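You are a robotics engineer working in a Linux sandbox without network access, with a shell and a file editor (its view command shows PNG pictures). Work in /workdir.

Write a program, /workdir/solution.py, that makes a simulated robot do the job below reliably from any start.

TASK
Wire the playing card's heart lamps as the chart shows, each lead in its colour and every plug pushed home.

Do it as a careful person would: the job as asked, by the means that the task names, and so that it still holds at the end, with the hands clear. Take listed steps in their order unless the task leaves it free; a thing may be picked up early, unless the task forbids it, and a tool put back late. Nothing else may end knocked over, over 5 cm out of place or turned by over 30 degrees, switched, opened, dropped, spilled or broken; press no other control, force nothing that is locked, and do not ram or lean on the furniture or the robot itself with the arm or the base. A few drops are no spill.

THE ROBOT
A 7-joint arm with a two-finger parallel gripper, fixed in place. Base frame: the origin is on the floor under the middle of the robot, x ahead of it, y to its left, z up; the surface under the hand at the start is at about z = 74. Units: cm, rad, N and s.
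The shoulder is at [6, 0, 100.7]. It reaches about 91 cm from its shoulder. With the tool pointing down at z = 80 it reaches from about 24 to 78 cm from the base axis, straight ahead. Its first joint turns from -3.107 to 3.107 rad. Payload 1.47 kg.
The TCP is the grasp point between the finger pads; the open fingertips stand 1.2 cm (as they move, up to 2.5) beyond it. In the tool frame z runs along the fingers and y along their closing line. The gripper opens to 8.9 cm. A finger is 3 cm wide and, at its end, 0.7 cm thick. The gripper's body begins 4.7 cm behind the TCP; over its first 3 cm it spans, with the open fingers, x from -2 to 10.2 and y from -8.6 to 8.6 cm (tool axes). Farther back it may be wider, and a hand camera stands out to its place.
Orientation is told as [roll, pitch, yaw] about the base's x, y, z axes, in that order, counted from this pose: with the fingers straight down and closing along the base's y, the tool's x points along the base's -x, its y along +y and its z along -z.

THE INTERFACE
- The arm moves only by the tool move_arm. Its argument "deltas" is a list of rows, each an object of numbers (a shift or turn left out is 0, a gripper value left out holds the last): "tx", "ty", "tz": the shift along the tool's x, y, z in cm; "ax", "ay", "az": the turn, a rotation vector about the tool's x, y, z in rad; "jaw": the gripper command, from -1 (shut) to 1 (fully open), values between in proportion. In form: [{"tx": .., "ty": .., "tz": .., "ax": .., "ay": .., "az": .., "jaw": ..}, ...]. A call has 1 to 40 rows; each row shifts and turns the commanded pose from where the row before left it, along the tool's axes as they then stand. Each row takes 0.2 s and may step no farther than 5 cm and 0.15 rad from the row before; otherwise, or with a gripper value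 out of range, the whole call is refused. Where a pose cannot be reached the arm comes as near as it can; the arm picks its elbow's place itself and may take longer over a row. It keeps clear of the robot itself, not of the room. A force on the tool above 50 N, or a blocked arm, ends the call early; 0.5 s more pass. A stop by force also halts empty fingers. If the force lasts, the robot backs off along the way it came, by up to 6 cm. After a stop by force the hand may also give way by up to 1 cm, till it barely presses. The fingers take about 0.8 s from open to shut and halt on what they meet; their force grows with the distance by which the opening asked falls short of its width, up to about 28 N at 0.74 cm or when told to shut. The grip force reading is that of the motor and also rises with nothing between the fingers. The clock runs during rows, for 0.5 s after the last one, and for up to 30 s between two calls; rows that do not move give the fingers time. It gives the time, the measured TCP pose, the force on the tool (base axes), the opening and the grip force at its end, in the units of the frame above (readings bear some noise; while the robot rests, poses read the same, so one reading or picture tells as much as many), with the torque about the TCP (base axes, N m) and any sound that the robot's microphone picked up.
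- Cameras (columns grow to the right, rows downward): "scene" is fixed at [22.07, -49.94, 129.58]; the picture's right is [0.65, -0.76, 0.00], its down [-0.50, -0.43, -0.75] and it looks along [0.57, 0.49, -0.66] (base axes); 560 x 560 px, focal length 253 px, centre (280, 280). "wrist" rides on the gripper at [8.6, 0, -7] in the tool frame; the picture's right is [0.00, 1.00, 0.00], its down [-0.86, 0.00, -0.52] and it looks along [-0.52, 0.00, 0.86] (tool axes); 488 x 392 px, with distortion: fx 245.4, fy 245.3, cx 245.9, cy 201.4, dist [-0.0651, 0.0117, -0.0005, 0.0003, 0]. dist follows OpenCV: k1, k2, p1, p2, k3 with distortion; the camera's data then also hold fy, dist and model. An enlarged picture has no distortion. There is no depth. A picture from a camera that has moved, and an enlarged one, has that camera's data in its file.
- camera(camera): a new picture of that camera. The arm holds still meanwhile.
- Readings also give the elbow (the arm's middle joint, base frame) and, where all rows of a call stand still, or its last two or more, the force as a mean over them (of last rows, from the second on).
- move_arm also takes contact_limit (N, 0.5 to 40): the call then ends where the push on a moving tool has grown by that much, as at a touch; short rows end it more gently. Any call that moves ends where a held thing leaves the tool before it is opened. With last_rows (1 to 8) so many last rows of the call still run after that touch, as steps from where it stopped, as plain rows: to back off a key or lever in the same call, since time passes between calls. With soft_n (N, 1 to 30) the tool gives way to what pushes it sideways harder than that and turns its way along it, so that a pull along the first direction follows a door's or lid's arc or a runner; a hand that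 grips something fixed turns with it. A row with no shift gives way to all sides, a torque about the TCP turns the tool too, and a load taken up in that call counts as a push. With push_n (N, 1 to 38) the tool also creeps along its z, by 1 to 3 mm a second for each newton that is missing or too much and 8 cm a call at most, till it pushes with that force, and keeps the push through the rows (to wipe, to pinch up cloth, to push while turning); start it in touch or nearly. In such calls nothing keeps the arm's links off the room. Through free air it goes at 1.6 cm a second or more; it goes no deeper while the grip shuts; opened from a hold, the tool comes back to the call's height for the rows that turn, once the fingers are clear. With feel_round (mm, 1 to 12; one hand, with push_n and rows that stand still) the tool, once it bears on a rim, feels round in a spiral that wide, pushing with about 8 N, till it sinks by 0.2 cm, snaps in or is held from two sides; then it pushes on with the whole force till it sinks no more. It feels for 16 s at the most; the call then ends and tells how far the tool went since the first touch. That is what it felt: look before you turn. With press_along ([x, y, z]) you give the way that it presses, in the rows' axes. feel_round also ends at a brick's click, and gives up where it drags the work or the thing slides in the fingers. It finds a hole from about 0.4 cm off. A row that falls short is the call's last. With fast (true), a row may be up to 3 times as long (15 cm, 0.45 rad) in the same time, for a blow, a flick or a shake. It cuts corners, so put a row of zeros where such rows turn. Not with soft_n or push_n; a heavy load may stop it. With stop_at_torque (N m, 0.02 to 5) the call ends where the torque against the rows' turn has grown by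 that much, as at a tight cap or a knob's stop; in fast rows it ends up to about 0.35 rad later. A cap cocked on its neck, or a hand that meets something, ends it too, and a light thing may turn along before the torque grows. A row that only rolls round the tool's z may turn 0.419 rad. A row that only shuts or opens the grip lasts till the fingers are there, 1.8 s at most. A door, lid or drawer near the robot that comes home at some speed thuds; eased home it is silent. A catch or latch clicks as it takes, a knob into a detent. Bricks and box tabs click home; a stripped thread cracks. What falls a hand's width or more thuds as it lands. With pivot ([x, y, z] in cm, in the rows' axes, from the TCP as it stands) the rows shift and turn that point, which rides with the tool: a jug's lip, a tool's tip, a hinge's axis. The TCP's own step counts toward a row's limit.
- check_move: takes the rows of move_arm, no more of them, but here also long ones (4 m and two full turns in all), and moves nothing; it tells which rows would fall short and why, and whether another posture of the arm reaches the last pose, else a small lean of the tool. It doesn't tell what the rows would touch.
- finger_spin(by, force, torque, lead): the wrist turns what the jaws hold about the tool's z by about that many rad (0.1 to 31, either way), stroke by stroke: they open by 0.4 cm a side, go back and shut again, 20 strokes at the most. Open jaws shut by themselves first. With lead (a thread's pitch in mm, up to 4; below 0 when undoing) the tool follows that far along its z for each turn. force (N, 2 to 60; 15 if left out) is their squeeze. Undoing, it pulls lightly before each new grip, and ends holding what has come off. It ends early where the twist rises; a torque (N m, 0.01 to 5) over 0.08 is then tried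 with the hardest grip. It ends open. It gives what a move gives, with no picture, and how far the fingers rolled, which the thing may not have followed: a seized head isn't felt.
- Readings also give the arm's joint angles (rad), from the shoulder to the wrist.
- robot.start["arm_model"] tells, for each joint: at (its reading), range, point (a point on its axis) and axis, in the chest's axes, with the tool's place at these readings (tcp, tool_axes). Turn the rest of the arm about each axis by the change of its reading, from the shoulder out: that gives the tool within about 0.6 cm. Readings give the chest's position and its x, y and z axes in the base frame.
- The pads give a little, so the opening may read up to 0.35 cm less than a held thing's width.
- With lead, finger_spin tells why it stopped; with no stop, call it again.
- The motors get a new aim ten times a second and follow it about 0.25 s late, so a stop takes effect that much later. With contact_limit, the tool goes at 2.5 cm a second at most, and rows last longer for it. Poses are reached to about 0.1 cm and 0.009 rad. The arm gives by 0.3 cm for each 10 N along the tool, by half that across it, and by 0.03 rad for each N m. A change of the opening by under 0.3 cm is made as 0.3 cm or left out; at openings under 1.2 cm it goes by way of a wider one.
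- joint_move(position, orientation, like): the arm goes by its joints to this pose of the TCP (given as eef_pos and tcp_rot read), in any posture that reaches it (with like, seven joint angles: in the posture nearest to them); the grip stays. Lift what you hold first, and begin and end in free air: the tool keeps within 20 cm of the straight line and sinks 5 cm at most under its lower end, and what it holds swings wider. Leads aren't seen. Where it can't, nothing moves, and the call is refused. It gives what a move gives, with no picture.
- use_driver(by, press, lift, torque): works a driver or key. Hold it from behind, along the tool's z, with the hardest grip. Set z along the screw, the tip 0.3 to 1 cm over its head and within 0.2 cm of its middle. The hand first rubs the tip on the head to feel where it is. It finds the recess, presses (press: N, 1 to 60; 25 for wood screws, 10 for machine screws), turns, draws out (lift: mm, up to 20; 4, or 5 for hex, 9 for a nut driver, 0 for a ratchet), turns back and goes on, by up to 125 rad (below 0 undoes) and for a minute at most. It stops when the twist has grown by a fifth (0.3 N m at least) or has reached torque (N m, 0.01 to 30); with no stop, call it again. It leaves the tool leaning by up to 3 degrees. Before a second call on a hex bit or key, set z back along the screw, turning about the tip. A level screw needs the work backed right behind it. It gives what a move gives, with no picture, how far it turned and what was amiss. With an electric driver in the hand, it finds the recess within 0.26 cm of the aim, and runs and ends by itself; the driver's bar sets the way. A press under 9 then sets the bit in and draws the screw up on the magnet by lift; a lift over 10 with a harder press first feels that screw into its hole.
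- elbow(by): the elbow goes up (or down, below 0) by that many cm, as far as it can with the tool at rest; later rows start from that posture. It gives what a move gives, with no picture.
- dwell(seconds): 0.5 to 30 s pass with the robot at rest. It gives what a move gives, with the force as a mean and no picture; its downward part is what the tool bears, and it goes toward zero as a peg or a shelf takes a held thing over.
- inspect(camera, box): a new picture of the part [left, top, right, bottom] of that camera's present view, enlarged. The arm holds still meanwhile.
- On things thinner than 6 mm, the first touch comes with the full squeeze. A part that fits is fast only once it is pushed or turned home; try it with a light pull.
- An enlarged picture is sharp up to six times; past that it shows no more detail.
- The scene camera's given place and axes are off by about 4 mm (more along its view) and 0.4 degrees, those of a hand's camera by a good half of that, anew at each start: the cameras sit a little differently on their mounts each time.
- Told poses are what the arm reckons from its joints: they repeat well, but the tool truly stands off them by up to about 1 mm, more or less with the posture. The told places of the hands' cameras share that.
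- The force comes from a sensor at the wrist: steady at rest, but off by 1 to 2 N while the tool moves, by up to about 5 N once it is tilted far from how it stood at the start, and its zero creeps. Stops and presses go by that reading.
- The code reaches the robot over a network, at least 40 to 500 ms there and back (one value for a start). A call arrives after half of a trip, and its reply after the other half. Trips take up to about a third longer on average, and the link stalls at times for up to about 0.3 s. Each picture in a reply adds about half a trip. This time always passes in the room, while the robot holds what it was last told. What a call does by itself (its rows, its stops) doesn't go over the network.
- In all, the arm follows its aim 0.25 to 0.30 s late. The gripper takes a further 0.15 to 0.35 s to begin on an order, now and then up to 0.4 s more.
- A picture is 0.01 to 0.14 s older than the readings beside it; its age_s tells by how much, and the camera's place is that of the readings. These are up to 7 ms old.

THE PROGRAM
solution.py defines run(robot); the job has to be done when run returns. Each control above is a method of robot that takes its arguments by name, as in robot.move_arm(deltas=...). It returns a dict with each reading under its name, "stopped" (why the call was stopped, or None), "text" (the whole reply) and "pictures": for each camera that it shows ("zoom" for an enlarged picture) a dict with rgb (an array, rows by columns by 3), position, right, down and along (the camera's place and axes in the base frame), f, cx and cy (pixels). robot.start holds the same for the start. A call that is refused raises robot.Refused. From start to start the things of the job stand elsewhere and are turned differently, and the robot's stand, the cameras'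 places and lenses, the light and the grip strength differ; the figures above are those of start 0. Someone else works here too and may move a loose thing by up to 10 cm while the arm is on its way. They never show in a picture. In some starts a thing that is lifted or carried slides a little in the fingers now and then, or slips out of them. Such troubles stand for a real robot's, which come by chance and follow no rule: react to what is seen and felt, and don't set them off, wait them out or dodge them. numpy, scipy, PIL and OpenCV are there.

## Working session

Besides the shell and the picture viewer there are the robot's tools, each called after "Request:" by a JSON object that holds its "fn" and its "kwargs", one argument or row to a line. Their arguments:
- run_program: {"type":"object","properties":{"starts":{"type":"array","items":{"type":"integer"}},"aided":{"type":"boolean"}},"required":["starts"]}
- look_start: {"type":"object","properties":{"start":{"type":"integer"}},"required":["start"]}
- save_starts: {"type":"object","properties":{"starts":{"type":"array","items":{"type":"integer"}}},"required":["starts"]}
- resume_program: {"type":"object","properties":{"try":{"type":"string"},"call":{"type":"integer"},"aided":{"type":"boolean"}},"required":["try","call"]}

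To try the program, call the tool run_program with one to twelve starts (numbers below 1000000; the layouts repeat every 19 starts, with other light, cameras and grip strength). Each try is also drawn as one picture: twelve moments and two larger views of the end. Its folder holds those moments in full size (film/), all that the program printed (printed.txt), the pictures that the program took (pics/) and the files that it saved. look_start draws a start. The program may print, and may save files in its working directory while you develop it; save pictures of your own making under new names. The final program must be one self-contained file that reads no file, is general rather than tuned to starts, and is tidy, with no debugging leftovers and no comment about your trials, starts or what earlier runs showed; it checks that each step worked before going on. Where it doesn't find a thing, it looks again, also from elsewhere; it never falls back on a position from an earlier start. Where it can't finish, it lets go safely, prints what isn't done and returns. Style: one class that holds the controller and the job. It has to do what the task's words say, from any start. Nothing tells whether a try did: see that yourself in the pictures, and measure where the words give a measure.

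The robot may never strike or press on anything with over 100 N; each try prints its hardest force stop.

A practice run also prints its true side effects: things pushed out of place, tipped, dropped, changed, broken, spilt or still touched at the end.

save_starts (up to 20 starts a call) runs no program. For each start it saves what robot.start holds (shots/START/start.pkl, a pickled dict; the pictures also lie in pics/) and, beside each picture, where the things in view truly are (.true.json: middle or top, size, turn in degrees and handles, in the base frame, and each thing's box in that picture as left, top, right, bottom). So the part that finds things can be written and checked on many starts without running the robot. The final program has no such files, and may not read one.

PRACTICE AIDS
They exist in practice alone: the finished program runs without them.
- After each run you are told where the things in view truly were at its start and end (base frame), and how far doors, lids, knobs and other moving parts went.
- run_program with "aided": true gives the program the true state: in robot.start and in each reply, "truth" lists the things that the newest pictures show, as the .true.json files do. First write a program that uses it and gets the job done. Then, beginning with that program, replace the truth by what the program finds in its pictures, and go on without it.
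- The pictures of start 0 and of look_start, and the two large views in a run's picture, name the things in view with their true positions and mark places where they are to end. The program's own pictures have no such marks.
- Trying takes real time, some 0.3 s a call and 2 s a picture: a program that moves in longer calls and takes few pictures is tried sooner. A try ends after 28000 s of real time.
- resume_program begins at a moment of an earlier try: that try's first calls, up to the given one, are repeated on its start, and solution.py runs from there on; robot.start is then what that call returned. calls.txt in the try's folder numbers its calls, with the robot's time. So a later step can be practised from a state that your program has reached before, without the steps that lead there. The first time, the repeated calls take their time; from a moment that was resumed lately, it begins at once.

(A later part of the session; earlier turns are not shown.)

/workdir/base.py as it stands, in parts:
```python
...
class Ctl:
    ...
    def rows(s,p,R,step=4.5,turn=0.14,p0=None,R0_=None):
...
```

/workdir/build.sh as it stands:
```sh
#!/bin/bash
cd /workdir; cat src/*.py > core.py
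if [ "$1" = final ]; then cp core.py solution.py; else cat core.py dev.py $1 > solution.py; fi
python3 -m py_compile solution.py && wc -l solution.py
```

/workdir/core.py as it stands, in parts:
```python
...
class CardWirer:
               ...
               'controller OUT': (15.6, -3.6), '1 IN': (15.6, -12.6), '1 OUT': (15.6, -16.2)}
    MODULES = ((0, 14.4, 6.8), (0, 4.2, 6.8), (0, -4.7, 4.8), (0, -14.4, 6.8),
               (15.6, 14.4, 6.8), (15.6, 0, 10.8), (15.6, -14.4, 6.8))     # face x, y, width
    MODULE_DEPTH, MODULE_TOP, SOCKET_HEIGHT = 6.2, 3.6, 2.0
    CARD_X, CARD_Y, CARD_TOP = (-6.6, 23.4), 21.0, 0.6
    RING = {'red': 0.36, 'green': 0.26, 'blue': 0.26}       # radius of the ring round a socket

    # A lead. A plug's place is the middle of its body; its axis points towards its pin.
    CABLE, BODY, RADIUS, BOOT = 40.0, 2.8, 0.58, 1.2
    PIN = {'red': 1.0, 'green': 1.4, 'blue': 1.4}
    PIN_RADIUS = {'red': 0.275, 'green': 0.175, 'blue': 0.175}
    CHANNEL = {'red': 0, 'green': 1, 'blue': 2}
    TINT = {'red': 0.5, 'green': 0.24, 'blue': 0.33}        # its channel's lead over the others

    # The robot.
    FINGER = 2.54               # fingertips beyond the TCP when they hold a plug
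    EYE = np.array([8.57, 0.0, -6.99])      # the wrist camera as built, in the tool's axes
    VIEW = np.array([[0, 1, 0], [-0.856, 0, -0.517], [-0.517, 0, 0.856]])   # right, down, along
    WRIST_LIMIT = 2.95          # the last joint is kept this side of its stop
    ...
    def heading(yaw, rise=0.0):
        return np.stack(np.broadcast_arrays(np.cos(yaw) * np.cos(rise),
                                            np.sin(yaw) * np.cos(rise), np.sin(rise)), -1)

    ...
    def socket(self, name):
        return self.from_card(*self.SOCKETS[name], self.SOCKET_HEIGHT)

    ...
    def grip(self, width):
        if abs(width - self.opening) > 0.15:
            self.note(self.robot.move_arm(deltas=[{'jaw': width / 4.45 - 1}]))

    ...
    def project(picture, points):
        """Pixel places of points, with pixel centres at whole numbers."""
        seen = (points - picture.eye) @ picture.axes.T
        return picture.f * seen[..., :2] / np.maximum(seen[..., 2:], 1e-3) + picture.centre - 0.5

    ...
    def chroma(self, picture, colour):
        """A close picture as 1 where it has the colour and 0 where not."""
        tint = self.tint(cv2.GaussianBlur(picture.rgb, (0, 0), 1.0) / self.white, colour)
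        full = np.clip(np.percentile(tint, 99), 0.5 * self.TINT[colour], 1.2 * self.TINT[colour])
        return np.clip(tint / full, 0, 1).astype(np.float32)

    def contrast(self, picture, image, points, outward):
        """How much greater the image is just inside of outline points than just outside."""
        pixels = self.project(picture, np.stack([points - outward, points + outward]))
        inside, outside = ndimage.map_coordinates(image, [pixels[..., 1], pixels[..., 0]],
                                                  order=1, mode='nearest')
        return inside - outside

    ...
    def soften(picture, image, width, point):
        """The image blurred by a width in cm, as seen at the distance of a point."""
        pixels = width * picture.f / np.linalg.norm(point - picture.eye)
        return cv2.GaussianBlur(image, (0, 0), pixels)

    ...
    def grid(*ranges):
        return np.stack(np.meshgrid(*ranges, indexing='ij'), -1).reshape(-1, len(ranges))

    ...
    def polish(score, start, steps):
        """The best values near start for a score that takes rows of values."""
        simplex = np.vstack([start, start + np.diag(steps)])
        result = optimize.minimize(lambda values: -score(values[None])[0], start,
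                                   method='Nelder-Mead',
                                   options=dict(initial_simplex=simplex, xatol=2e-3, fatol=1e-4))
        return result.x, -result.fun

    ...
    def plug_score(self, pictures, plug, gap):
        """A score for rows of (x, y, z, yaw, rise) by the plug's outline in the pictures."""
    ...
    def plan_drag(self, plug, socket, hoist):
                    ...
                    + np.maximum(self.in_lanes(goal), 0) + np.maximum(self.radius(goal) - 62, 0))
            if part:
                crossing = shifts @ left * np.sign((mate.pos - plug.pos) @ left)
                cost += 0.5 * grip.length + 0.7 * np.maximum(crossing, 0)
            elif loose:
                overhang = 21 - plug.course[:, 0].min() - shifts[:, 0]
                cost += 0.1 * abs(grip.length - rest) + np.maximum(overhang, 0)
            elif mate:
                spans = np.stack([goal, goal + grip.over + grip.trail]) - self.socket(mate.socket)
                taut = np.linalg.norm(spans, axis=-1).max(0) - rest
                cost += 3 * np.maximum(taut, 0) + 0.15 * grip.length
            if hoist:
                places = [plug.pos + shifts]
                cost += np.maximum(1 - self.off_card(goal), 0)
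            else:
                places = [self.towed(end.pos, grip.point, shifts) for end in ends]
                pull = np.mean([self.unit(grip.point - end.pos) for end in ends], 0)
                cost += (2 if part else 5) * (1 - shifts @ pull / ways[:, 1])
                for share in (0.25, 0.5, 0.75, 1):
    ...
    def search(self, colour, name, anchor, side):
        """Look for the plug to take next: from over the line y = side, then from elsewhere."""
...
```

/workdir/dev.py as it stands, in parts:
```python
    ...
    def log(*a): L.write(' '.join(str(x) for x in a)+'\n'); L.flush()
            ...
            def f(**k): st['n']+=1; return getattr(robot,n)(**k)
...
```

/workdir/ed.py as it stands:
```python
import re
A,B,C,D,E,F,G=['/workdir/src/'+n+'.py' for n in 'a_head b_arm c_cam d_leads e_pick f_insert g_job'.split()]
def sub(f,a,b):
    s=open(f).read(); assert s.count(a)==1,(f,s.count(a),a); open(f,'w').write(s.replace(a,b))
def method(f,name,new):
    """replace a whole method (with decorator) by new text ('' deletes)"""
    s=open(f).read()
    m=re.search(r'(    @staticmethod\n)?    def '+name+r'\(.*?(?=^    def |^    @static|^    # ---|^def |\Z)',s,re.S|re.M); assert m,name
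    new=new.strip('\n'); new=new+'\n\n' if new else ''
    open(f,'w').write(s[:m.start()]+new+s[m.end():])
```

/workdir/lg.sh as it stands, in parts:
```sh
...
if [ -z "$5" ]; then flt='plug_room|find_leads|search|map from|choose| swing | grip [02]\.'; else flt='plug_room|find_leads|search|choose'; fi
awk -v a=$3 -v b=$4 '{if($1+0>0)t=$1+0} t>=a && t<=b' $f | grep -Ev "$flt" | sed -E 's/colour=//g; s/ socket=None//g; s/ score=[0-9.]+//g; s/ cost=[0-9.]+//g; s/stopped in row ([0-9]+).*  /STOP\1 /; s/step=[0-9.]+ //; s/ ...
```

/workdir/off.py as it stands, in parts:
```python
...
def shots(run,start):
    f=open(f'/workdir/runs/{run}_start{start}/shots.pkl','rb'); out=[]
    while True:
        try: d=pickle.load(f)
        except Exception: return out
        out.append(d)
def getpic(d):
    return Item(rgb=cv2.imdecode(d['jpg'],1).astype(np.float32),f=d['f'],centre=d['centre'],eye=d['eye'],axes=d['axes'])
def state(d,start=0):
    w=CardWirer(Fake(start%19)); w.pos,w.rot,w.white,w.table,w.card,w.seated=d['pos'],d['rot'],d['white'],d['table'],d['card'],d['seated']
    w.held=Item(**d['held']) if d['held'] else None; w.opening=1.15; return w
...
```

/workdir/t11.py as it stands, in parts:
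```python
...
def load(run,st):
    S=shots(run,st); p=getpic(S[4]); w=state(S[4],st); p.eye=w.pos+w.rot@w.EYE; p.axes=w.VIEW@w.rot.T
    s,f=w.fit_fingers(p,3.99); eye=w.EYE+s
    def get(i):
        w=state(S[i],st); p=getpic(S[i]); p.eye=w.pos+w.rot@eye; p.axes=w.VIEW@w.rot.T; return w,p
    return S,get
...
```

View /workdir/tmp/m.png

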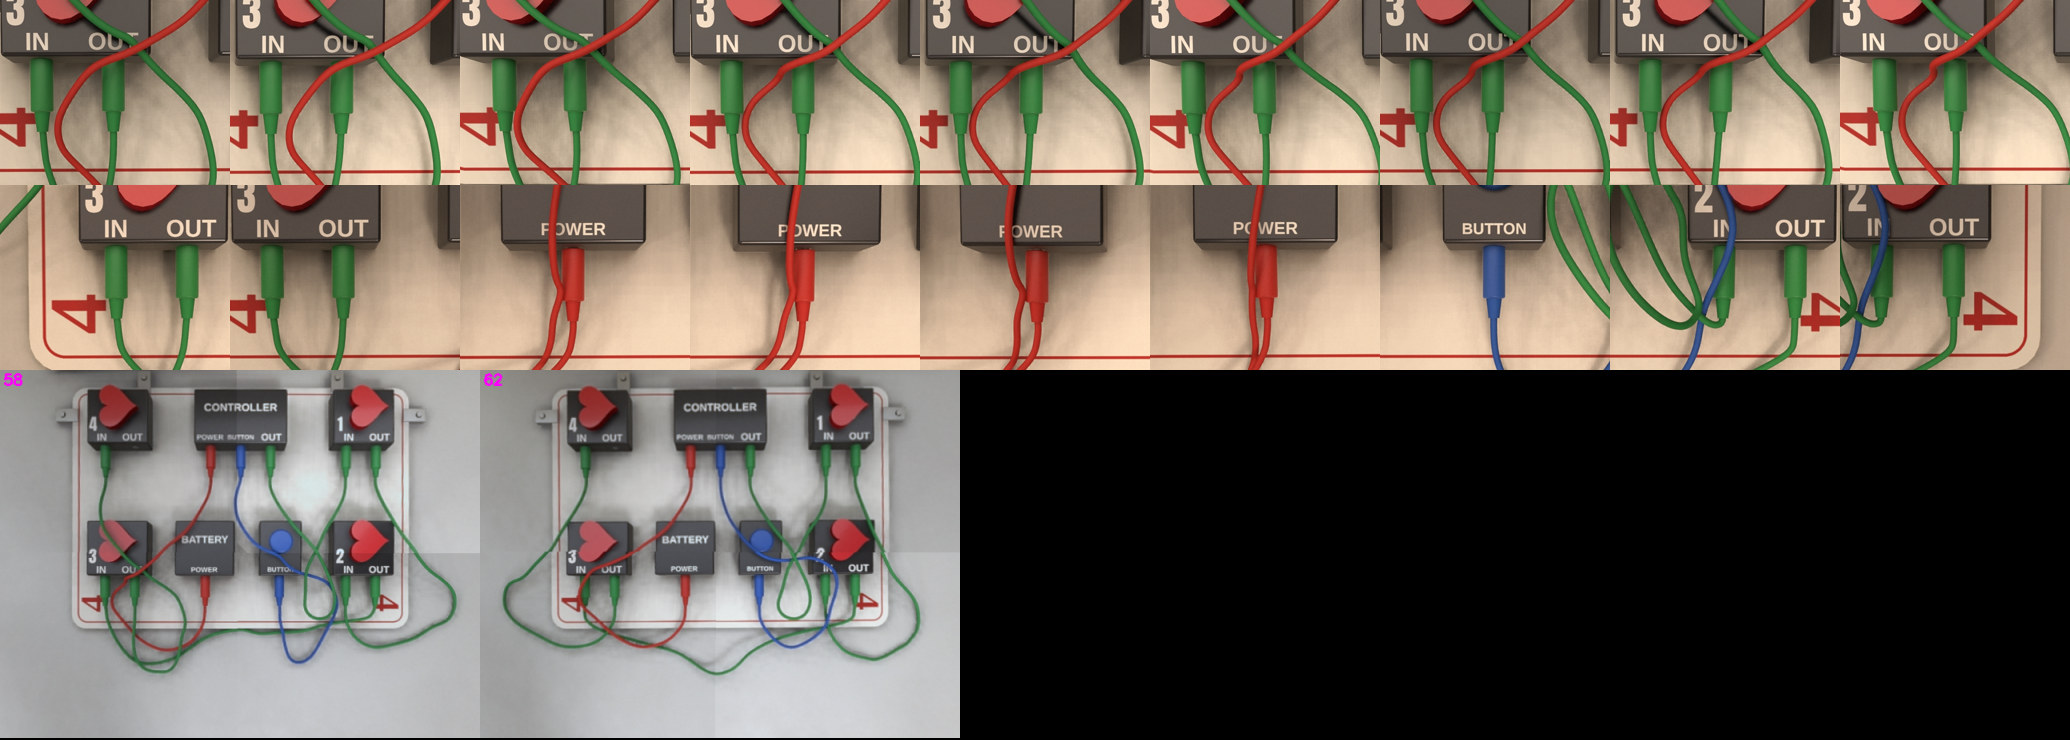

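```bash
cd /workdir && cat off.py | head -50; cat > t50.py <<'EOF'
from off import *
from multiprocessing import Pool
def one(a):
    run,s=a; S=shots(run,s); out=[]
    for n,d in enumerate(S):
        if d['held'] is not None or d['card'] is None or not d['seated']: continue
        if abs(np.arcsin(-d['rot'][2,0])+0.5)>0.03 or abs(d['pos'][2]-88.7)>0.7: continue
        w=state(d,s); p=getpic(d)
        # socket at picture centre
        c=np.array(p.rgb.shape[1::-1])/2
        ways=w.heading(w.card[2]+np.array([0,np.pi/2]))
        name=min(d['seated'],key=lambda k:np.linalg.norm(w.project(p,w.socket(k)-1.4*ways[0])-c))
        plug=Item(colour=d['seated'][name],pos=w.socket(name)-1.4*ways[0])
        shifts=w.grid(np.arange(-1.3,1.0,0.05),np.arange(-0.5,0.51,0.05),[0])
        fits=w.plug_score([p],plug,0.07)
        image=w.soften(p,w.chroma(p,plug.colour),0.04,plug.pos)
        res=[]
        for wt,yy in VAR:
            corners=np.array([[-1.4,sg*y] for sg in(-1,1) for y in yy])@ways
            def score(rows):
                cen=plug.pos+rows[:,:2]@ways
                return fits(np.c_[cen,w.card[2]+rows[:,2],np.zeros(len(rows))])+wt*w.contrast(p,image,cen[:,None]+corners,-0.07*ways[0]).mean(-1)
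            sh,fit=w.polish(score,shifts[score(shifts).argmax()],[0.03,0.03,0.01])
            res.append((sh[0],fit))
        out.append((run,s,n,name,res))
    return out
VAR=[(0,[.5]),(0.4,[.46,.52]),(0.8,[.46,.52]),(0.6,[.42,.47,.52])]
if __name__=='__main__':
    jobs=[(r,int(f.split('start')[1])) for r in sys.argv[1:] for f in glob.glob(f'runs/{r}_start*')]
    R=sum(Pool(8).map(one,jobs),[]); pickle.dump(R,open('tmp/t50.pkl','wb'))
    home={};D=[]
    for run,s,n,name,res in R:
        k=(run,s,name); x=np.array([r[0] for r in res])
        if k not in home: home[k]=x; continue
        g=home[k]-x; D.append(g)
        if abs(g).max()>0.06: print(run,s,n,name,np.round(g,2),np.round([r[1] for r in res],2))
    D=np.array(D); print(len(D),np.round(np.percentile(abs(D),[50,90,99],axis=0),3))
EOF
nproc; time python3 t50.py 036 042 032
```

```text
import pickle,numpy as np,cv2,glob,time,sys
from types import SimpleNamespace as Item
src=''.join(open(f).read() for f in sorted(glob.glob('/workdir/src/*.py')))
exec(src)
class Fake:
    class Refused(Exception): pass
    def __init__(s,i=0): s.start=pickle.load(open(f'/workdir/shots/{i}/start.pkl','rb'))
def conv(p): return Item(rgb=p['rgb'].astype(np.float32),f=p['f'],centre=np.array([p['cx'],p['cy']]),eye=np.array(p['position']),axes=np.array([p['right'],p['down'],p['along']]))
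def show(w,ends,pics=None,scale=1):
    m=w.map
    if pics is not None: im=np.clip(w.mosaic(pics,0.4)[1]/w.white*170,0,255).astype(np.uint8)
    else: im=(np.stack([m.cover[c] for c in('red','green','blue')],-1)*255).astype(np.uint8)
    im=np.ascontiguousarray(im[::-1,::-1]); H,W=im.shape[:2]
    def px(p): return (int(round(W-1-(p[1]-m.corner[1])/w.CELL)),int(round(H-1-(p[0]-m.corner[0])/w.CELL)))
    cols=[(255,255,0),(255,0,255),(0,255,255),(255,128,0)]; k=0; seen=[]
    for e in ends:
        cv2.arrowedLine(im,px(e.pos),px(e.pos+3.5*w.heading(e.yaw)),(255,255,255),1)
        cv2.putText(im,'%.2f'%getattr(e,'score',0),px(e.pos+5*w.heading(e.yaw)+[0,1.5,0]),0,.4,(255,255,255),1)
        if e.mate is not None and not any(e.mate is s for s in seen):
            seen.append(e); cv2.polylines(im,[np.array([px(p) for p in e.course])],False,cols[k%4],1)
            cv2.putText(im,'m%.0f L%.1f'%(e.margin,(len(e.course)-1)/2),px(e.course[len(e.course)//2]+[-2,4]),0,.4,cols[k%4],1); k+=1
    return im
def save(n,im): cv2.imwrite(n,im[...,::-1])
def shots(run,start):
    f=open(f'/workdir/runs/{run}_start{start}/shots.pkl','rb'); out=[]
    while True:
        try: d=pickle.load(f)
        except Exception: return out
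        out.append(d)
def getpic(d):
    return Item(rgb=cv2.imdecode(d['jpg'],1).astype(np.float32),f=d['f'],centre=d['centre'],eye=d['eye'],axes=d['axes'])
def state(d,start=0):
    w=CardWirer(Fake(start%19)); w.pos,w.rot,w.white,w.table,w.card,w.seated=d['pos'],d['rot'],d['white'],d['table'],d['card'],d['seated']
    w.held=Item(**d['held']) if d['held'] else None; w.opening=1.15; return w
def gam(p): return (255*(p.rgb/255.)**0.75).astype(np.uint8).copy()
def sheet(ims,cols,scale=1,name='/workdir/tmp/m.png'):
    h=max(i.shape[0] for i in ims); w=max(i.shape[1] for i in ims)
    ims=[np.pad(i,((0,h-i.shape[0]),(0,w-i.shape[1]),(0,0))) for i in ims]; ims+=[ims[0]*0]*(-len(ims)%cols)
    im=np.vstack([np.hstack(ims[i:i+cols]) for i in range(0,len(ims),cols)])
    save(name,cv2.resize(im,None,fx=scale,fy=scale,interpolation=cv2.INTER_AREA))
def label(im,t): cv2.putText(im,str(t),(4,18),0,.6,(255,0,255),2); return im
2
036 55 219 3 IN [-0.01  0.2   0.02  0.02] [0.43 0.44 0.52 0.45]
036 43 309 2 IN [0.06 0.27 0.03 0.03] [0.4  0.4  0.53 0.47]
036 45 191 3 OUT [-0.3  -0.04 -0.02 -0.03] [0.47 0.6  0.8  0.69]
036 45 195 2 OUT [-0.03  0.22  0.23  0.21] [0.37 0.5  0.65 0.58]
036 49 208 2 IN [ 0.   -0.01  0.91  0.92] [0.33 0.37 0.87 0.68]
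036 52 207 2 IN [-0.15  0.    0.    0.  ] [0.41 0.67 0.94 0.8 ]
036 51 190 3 IN [-0.    0.21  0.    0.21] [0.43 0.44 0.52 0.45]
042 69 208 3 IN [0.02 0.2  0.01 0.02] [0.48 0.49 0.64 0.54]
042 65 210 button [0.04 0.26 0.27 0.26] [0.45 0.5  0.56 0.51]
042 61 231 3 IN [-0.02  0.19 -0.01 -0.02] [0.46 0.47 0.56 0.49]
042 64 195 2 OUT [0.06 0.03 0.03 0.03] [0.36 0.39 0.61 0.47]
042 64 196 2 OUT [0.   0.27 0.29 0.27] [0.48 0.59 0.74 0.68]
042 63 199 2 IN [-0.03  0.44  0.72  0.42] [0.32 0.36 0.58 0.41]
042 60 189 3 IN [0.04 0.25 0.03 0.03] [0.34 0.35 0.47 0.4 ]
042 58 226 3 IN [-0.06 -0.06 -0.06 -0.06] [0.55 0.61 0.85 0.72]
042 58 227 3 OUT [ 0.32 -0.03 -0.03 -0.03] [0.4  0.52 0.74 0.63]
042 58 228 3 OUT [0.55 0.01 0.   0.01] [0.38 0.56 0.81 0.67]
042 58 229 3 OUT [ 0.12 -0.04 -0.04 -0.04] [0.45 0.58 0.82 0.68]
042 58 230 3 OUT [ 0.29 -0.05 -0.06 -0.06] [0.44 0.57 0.81 0.68]
042 58 231 3 OUT [ 0.44 -0.02 -0.02 -0.02] [0.43 0.58 0.84 0.69]
042 58 232 3 OUT [ 0.17 -0.03 -0.03 -0.03] [0.45 0.6  0.86 0.71]
042 58 233 3 OUT [ 0.2  -0.02 -0.02 -0.02] [0.42 0.54 0.77 0.65]
042 58 234 3 OUT [ 0.39 -0.   -0.   -0.  ] [0.44 0.6  0.88 0.73]
042 66 209 battery [0.15 0.13 0.15 0.15] [0.5  0.58 0.84 0.7 ]
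042 66 210 battery [0.17 0.37 0.18 0.38] [0.48 0.56 0.64 0.6 ]
042 66 211 battery [0.17 0.13 0.15 0.15] [0.46 0.55 0.79 0.65]
042 68 199 2 IN [0.   0.01 0.75 0.74] [0.41 0.43 0.6  0.51]
042 62 189 3 IN [-0.03  0.18 -0.03 -0.05] [0.5  0.5  0.68 0.56]
032 30 208 2 IN [-0.01 -0.03  0.79 -0.03] [0.42 0.54 0.79 0.65]
032 39 227 battery [-0.01  0.21 -0.19 -0.19] [0.52 0.51 0.63 0.56]
032 39 229 2 IN [0.01 0.01 0.22 0.01] [0.61 0.61 0.62 0.62]
032 39 236 1 OUT [-0.    0.19 -0.01 -0.01] [0.58 0.59 0.9  0.77]
032 41 189 3 IN [0.04 0.23 0.02 0.02] [0.36 0.36 0.5  0.41]
032 40 203 2 OUT [-0.01  0.21  0.25  0.21] [0.31 0.45 0.6  0.51]
032 47 220 3 IN [-0.03  0.17 -0.03 -0.03] [0.51 0.51 0.68 0.57]
032 47 226 4 IN [-0.04 -0.06 -0.05 -0.05] [0.57 0.64 0.9  0.77]
032 42 452 2 IN [0.03 0.23 0.58 0.  ] [0.48 0.47 0.56 0.5 ]
032 36 198 button [-0.04  0.19 -0.01  0.19] [0.44 0.44 0.48 0.45]
504 [[0.013 0.013 0.014 0.014]
 [0.036 0.038 0.036 0.035]
 [0.288 0.25  0.29  0.261]]
real	0m59.991s
user	1m45.382s
sys	0m4.681s
```

```bash
cd /workdir && python3 - <<'EOF'
import pickle
R=pickle.load(open('tmp/t50.pkl','rb'))
print([(n,name,round(res[0][0],2)) for run,s,n,name,res in R if run=='042' and s==66 and name in('battery','controller POWER')])
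EOF
grep -nE ">connect red|>connect blue" runs/042_start66/log.txt | cut -c1-80; awk '/>connect red controller/{f=1} />connect blue button/{f=0} f' runs/042_start66/log.txt | grep -E "move|press|drag|pick" | cut -c1-210 | sed 's/stopped in row/STOP/; s/: the force.*#/ #/' | tail -42
```

```text
[(116, 'battery', np.float64(0.13)), (140, 'controller POWER', np.float64(0.0)), (209, 'battery', np.float64(-0.01)), (210, 'battery', np.float64(-0.04)), (211, 'battery', np.float64(-0.03)), (212, 'battery', np.float64(0.12)), (217, 'controller POWER', np.float64(-0.01))]
524:690 >connect red battery None 23.077
587:766 >connect red controller POWER battery 14.597
704:921 >connect blue button None -36.923
799:1038 >connect blue controller BUTTON button -33.623
772   >drag {colour=red pos=[62.5, 14.7, 74.39] yaw=0.105 score=0.861 socket=None mate=[54.92, -3.37, 74.39] margin=36.292} controller POWER
772     plan_drag {colour=red pos=[62.5, 14.7, 74.39] yaw=0.105 score=0.861 socket=None mate=[54.92, -3.37, 74.39] margin=36.292} controller POWER False -> ({point=[43.52, 13.02, 73.99] yaw=-2.869 lean=0.000 le
782     move [43.58, 12.83, 78.03] <rot -2.97 -0.00> step=0.500 limit=5 -> True @ [43.56, 12.91, 78.04] F [1.1, -0.1, 0.3] o 1.87 j [-0.02, 0.14]   #390
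783     move [43.57, 12.88, 77.63] <rot -2.97 -0.00> step=0.500 limit=5 -> True @ [43.53, 12.9, 77.63] F [0.9, 0.0, 0.7] o 1.87 j [-0.02, 0.15]   #392
786     move [43.55, 12.89, 76.03] <rot -2.97 -0.00> step=0.130 limit=2.500 -> False @ [43.51, 12.9, 76.53] F [1.0, 0.1, 1.0] o 1.87 j [-0.02, 0.15] STOP 11 #393
789     move [43.51, 12.9, 78.13] step=1.500 limit=5 -> True @ [43.56, 12.85, 78.12] F [1.1, 0.0, 0.4] o 0.29 j [-0.02, 0.15]   #395
792     move [37.78, 11.13, 78.13] step=1.500 limit=5 -> False @ [39.27, 11.42, 78.14] F [3.5, -2.0, 0.2] o 0.29 j [-0.02, 0.16] STOP 5 #396
793     move [40.54, 11.86, 78.14] -> True @ [40.43, 12.0, 78.11] F [1.4, 0.1, 0.3] o 0.29 j [-0.02, 0.16]   #397
794       move [40.5, 11.92, 77.35] step=0.400 limit=4 -> True @ [40.49, 11.96, 77.34] F [1.2, -0.2, 0.6] o 0.29 j [-0.02, 0.16]   #398
796       move [40.49, 11.94, 76.14] <rot -2.97 -0.00> step=0.130 limit=2.500 -> False @ [40.49, 11.99, 76.48] F [1.1, -0.2, 0.7] o 0.29 j [-0.02, 0.16] STOP 9 #399
799       move [41.25, 12.23, 76.68] limit=5 -> True @ [41.19, 12.17, 76.66] F [1.2, 0.1, 0.8] o 2.2 j [-0.02, 0.16]   #401
804       move [41.23, 12.2, 87.54] step=1.500 limit=5 -> True @ [41.17, 12.23, 87.56] F [1.1, 0.1, 0.6] o 2.2 j [-0.01, 0.16]   #402
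810   >drag {colour=red pos=[58.4, 15.38, 74.39] yaw=0.209 score=0.709 socket=None mate=[54.92, -3.15, 74.39] margin=27.076} controller POWER
810     plan_drag {colour=red pos=[58.4, 15.38, 74.39] yaw=0.209 score=0.709 socket=None mate=[54.92, -3.15, 74.39] margin=27.076} controller POWER False -> ({point=[43.95, 11.16, 73.99] yaw=-2.790 lean=0.000 l
820     move [43.95, 11.16, 78.03] <rot -2.79 -0.00> step=0.500 limit=5 -> True @ [44.0, 11.16, 78.16] F [1.0, 0.2, 0.9] o 1.87 j [0.0, -0.08]   #413
821     move [43.96, 11.11, 77.63] <rot -2.79 -0.00> step=0.500 limit=5 -> True @ [44.02, 11.18, 77.79] F [1.0, 0.4, 0.8] o 1.87 j [0.0, -0.05]   #415
824     move [43.99, 11.14, 76.09] <rot -2.79 0.01> step=0.130 limit=2.500 -> False @ [43.95, 11.12, 76.56] F [1.1, -0.1, 1.0] o 1.87 j [0.0, -0.05] STOP 12 #416
827     move [43.95, 11.12, 78.16] step=1.500 limit=5 -> True @ [44.0, 11.17, 78.15] F [0.9, -0.1, 0.3] o 0.29 j [0.0, -0.05]   #418
836     move [31.52, -4.55, 78.16] step=1.500 limit=5 -> True @ [31.53, -4.45, 78.08] F [1.7, 0.1, 0.8] o 0.29 j [-0.22, -0.4]   #419
837       move [31.52, -4.51, 77.38] step=0.400 limit=4 -> True @ [31.52, -4.44, 77.35] F [1.5, 0.2, 1.0] o 0.29 j [-0.23, -0.41]   #420
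840       move [31.52, -4.48, 76.17] <rot -2.79 0.01> step=0.130 limit=2.500 -> False @ [31.6, -4.47, 76.51] F [0.7, -0.4, 5.7] o 0.29 j [-0.23, -0.41] STOP 9 #421
843       move [32.1, -3.84, 76.71] limit=5 -> True @ [31.99, -3.8, 76.74] F [1.5, -0.2, 0.8] o 2.2 j [-0.22, -0.39]   #423
848       move [32.05, -3.83, 87.51] step=1.500 limit=5 -> True @ [32.01, -3.92, 87.53] F [1.1, 0.1, 0.6] o 2.2 j [-0.17, -0.39]   #424
854   >pick {colour=red pos=[42.8, 3.79, 74.39] yaw=0.838 score=0.886 socket=None mate=[54.92, -3.17, 74.39] margin=36.368} 2.397
867     move [42.51, 3.26, 78.23] <rot 0.84 -0.00> step=0.500 limit=5 -> True @ [42.46, 3.32, 78.19] F [1.1, -0.1, 1.0] o 2.2 j [-0.06, 2.38]   #437
868     move [42.4, 3.2, 77.93] <rot 0.84 -0.00> step=0.500 limit=5 -> True @ [42.43, 3.24, 77.98] F [1.2, -0.1, 0.8] o 2.2 j [-0.06, 2.38]   #439
871     move [42.41, 3.22, 76.15] <rot 0.84 0.00> step=0.130 limit=2.500 -> False @ [42.44, 3.23, 76.53] F [0.9, 0.0, 1.2] o 2.2 j [-0.06, 2.38] STOP 13 #440
877     move [42.44, 3.23, 83.04] step=1.500 limit=8 -> True @ [42.38, 3.19, 83.03] F [1.3, -0.1, 0.6] o 1.15 j [-0.06, 2.39]   #443
877   pick -> True
888     move [66.25, -3.32, 83.01] <rot -0.00 -0.00> step=2.000 limit=5 -> True @ [66.35, -3.31, 82.93] F [1.0, -0.1, 0.9] o 1.12 j [-0.19, 3.0]   #445
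892       move [66.79, -3.32, 77.99] <rot -0.00 -0.01> step=0.500 limit=5 -> True @ [66.84, -3.29, 77.99] F [1.1, -0.2, 1.2] o 1.12 j [-0.58, 2.79]   #447
894       move [68.19, -3.37, 78.57] <rot -0.00 -0.01> step=0.500 limit=5 -> True @ [68.21, -3.39, 78.56] F [1.1, 0.0, 1.0] o 1.12 j [-0.57, 2.8]   #449
897       move [69.7, -3.38, 78.57] <rot -0.00 -0.01> step=0.130 limit=2.500 -> False @ [68.87, -3.32, 78.49] F [0.7, -0.2, 0.8] o 1.12 j [-0.57, 2.81] STOP 8 #450
898       move [69.7, -3.38, 78.57] <rot -0.00 -0.01> step=0.130 limit=2.500 -> False @ [68.88, -3.37, 78.55] F [0.4, -0.1, 0.9] o 1.12 j [-0.57, 2.81] STOP 3 #451
899       move [67.79, -3.37, 77.87] <rot -0.00 -0.01> step=0.500 limit=5 -> True @ [67.81, -3.32, 77.87] F [1.4, -0.1, 1.0] o 1.12 j [-0.57, 2.79]   #452
901       move [68.59, -3.39, 77.94] <rot -0.00 -0.01> step=0.500 limit=5 -> True @ [68.6, -3.48, 77.95] F [1.0, 0.0, 1.1] o 1.12 j [-0.56, 2.79]   #454
904       move [69.49, -3.43, 77.94] step=0.100 limit=6 -> False @ [69.13, -3.36, 77.86] F [-0.7, -0.1, 0.4] o 1.12 j [-0.56, 2.8] STOP 10 #455
906       press 18 -> None @ [69.87, -3.38, 77.92] F [-19.4, 1.2, 2.2] o 1.12 j [-0.55, 2.82]  SNAP #456
908       press 18 (0.000,0.000,0.000) -> None @ [69.87, -3.38, 77.92] F [-19.3, 1.2, 2.0] o 1.12 j [-0.55, 2.82]   #457
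909     move [70.08, -3.38, 77.92] -> True @ [69.85, -3.38, 77.89] F [-7.8, 0.9, -0.4] o 1.12 j [-0.56, 2.81]   #458
915     move [69.99, -3.38, 87.54] step=1.500 limit=5 -> True @ [70.1, -3.41, 87.82] F [1.2, -0.1, 0.3] o 2.2 j [-0.61, 2.85]   #460
```

```bash
cd /workdir && cat > t51.py <<'EOF'
import re,glob,sys,numpy as np
rows=[]
for f in sorted(sum([glob.glob(f'runs/{r}_*/log.txt') for r in sys.argv[1:]],[])):
    L=open(f).read().split('\n'); anchor=None
    for i,l in enumerate(L):
        m=re.search(r'>connect \w+ (.*) (\S+)$',l)
        if m: anchor=not m.group(1).endswith('None')
        if 'plan_drag' in l and anchor and '->' in l:
            mate=np.array(eval(re.search(r'mate=(\[.*?\])',l).group(1))); ln=float(re.search(r'length=([\d.]+)',l).group(1))
            j=i+1
            while j<len(L) and '>let_go' not in L[j] and '!drag' not in L[j]: j+=1
            mv=[x for x in L[i:j] if 'step=1.500 limit=5' in x]
            if not mv or '!drag' in L[j]: continue
            x=mv[-1]; p=np.array(eval(re.search(r'@ (\[.*?\])',x).group(1))); F=np.array(eval(re.search(r' F (\[.*?\])',x).group(1))); F0=np.array(eval(re.search(r' F (\[.*?\])',mv[0]).group(1)))
            boot=mate[:2]-[2.9,0]
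            rows.append((np.linalg.norm(p[:2]-boot)-(40-ln),np.linalg.norm((F-F0)[:2]),'False' in x,f.split('/')[1],l.split()[0]))
rows.sort()
print(len(rows))
for r in rows:
    if r[0]>-9 or r[1]>1.3 or r[2]: print('%.1f %.1f'%r[:2],*r[2:])
EOF
python3 t51.py 028 032 036 042
```

```text
77
-19.9 0.3 True 032_start42 2759
-8.6 0.3 False 042_start61 686
-7.7 0.6 False 036_start53 582
-7.0 0.8 False 042_start66 810
-5.9 3.2 True 036_start56 961
-5.7 2.1 False 028_start36 1235
-5.6 0.4 False 036_start43 762
-5.5 3.2 False 036_start56 902
-5.4 0.1 False 042_start65 954
-5.4 3.4 True 032_start43 343
-5.2 0.2 False 042_start58 419
-5.0 0.4 False 036_start43 649
-5.0 0.5 False 032_start39 459
-4.8 0.5 False 028_start32 938
-4.6 0.3 False 036_start43 611
-4.4 1.3 False 028_start31 157
-4.2 3.1 True 028_start37 137
-4.2 2.0 False 036_start43 799
-4.2 0.4 False 036_start43 574
-4.2 4.1 True 036_start43 933
-4.1 0.3 False 036_start43 539
-4.0 3.1 True 042_start66 772
-3.9 0.2 False 032_start45 515
-3.8 0.9 False 028_start29 148
-3.7 1.1 False 032_start48 153
-3.7 2.5 False 032_start45 1006
-3.6 1.1 False 036_start43 723
-3.6 0.5 False 036_start43 688
-3.5 0.0 False 036_start43 503
-3.4 3.0 True 042_start65 917
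-0.5 1.3 False 028_start37 469
```

```bash
cd /workdir && python3 - <<'EOF'
from ed import *
sub(E,'''                spans = np.stack([goal, goal + grip.over + grip.trail]) - self.socket(mate.socket)
                taut = np.linalg.norm(spans, axis=-1).max(0) - rest
''','''                boot = self.socket(mate.socket) - (self.BODY + self.BOOT) * self.heading(mate.yaw)
                spans = np.stack([goal, goal + grip.over + grip.trail]) - boot
                taut = np.linalg.norm(spans, axis=-1).max(0) + self.BIGHT - rest
''')
sub(A,'''    CABLE, BODY, RADIUS, BOOT = 40.0, 2.8, 0.58, 1.2
''','''    CABLE, BODY, RADIUS, BOOT = 40.0, 2.8, 0.58, 1.2
    BIGHT = 7.0                 # the length that a towed cable takes up in turning round a finger
''')
EOF
awk 'length>100' src/*.py; cp -r src src_043; ./build.sh
```

```text
1498 solution.py
```

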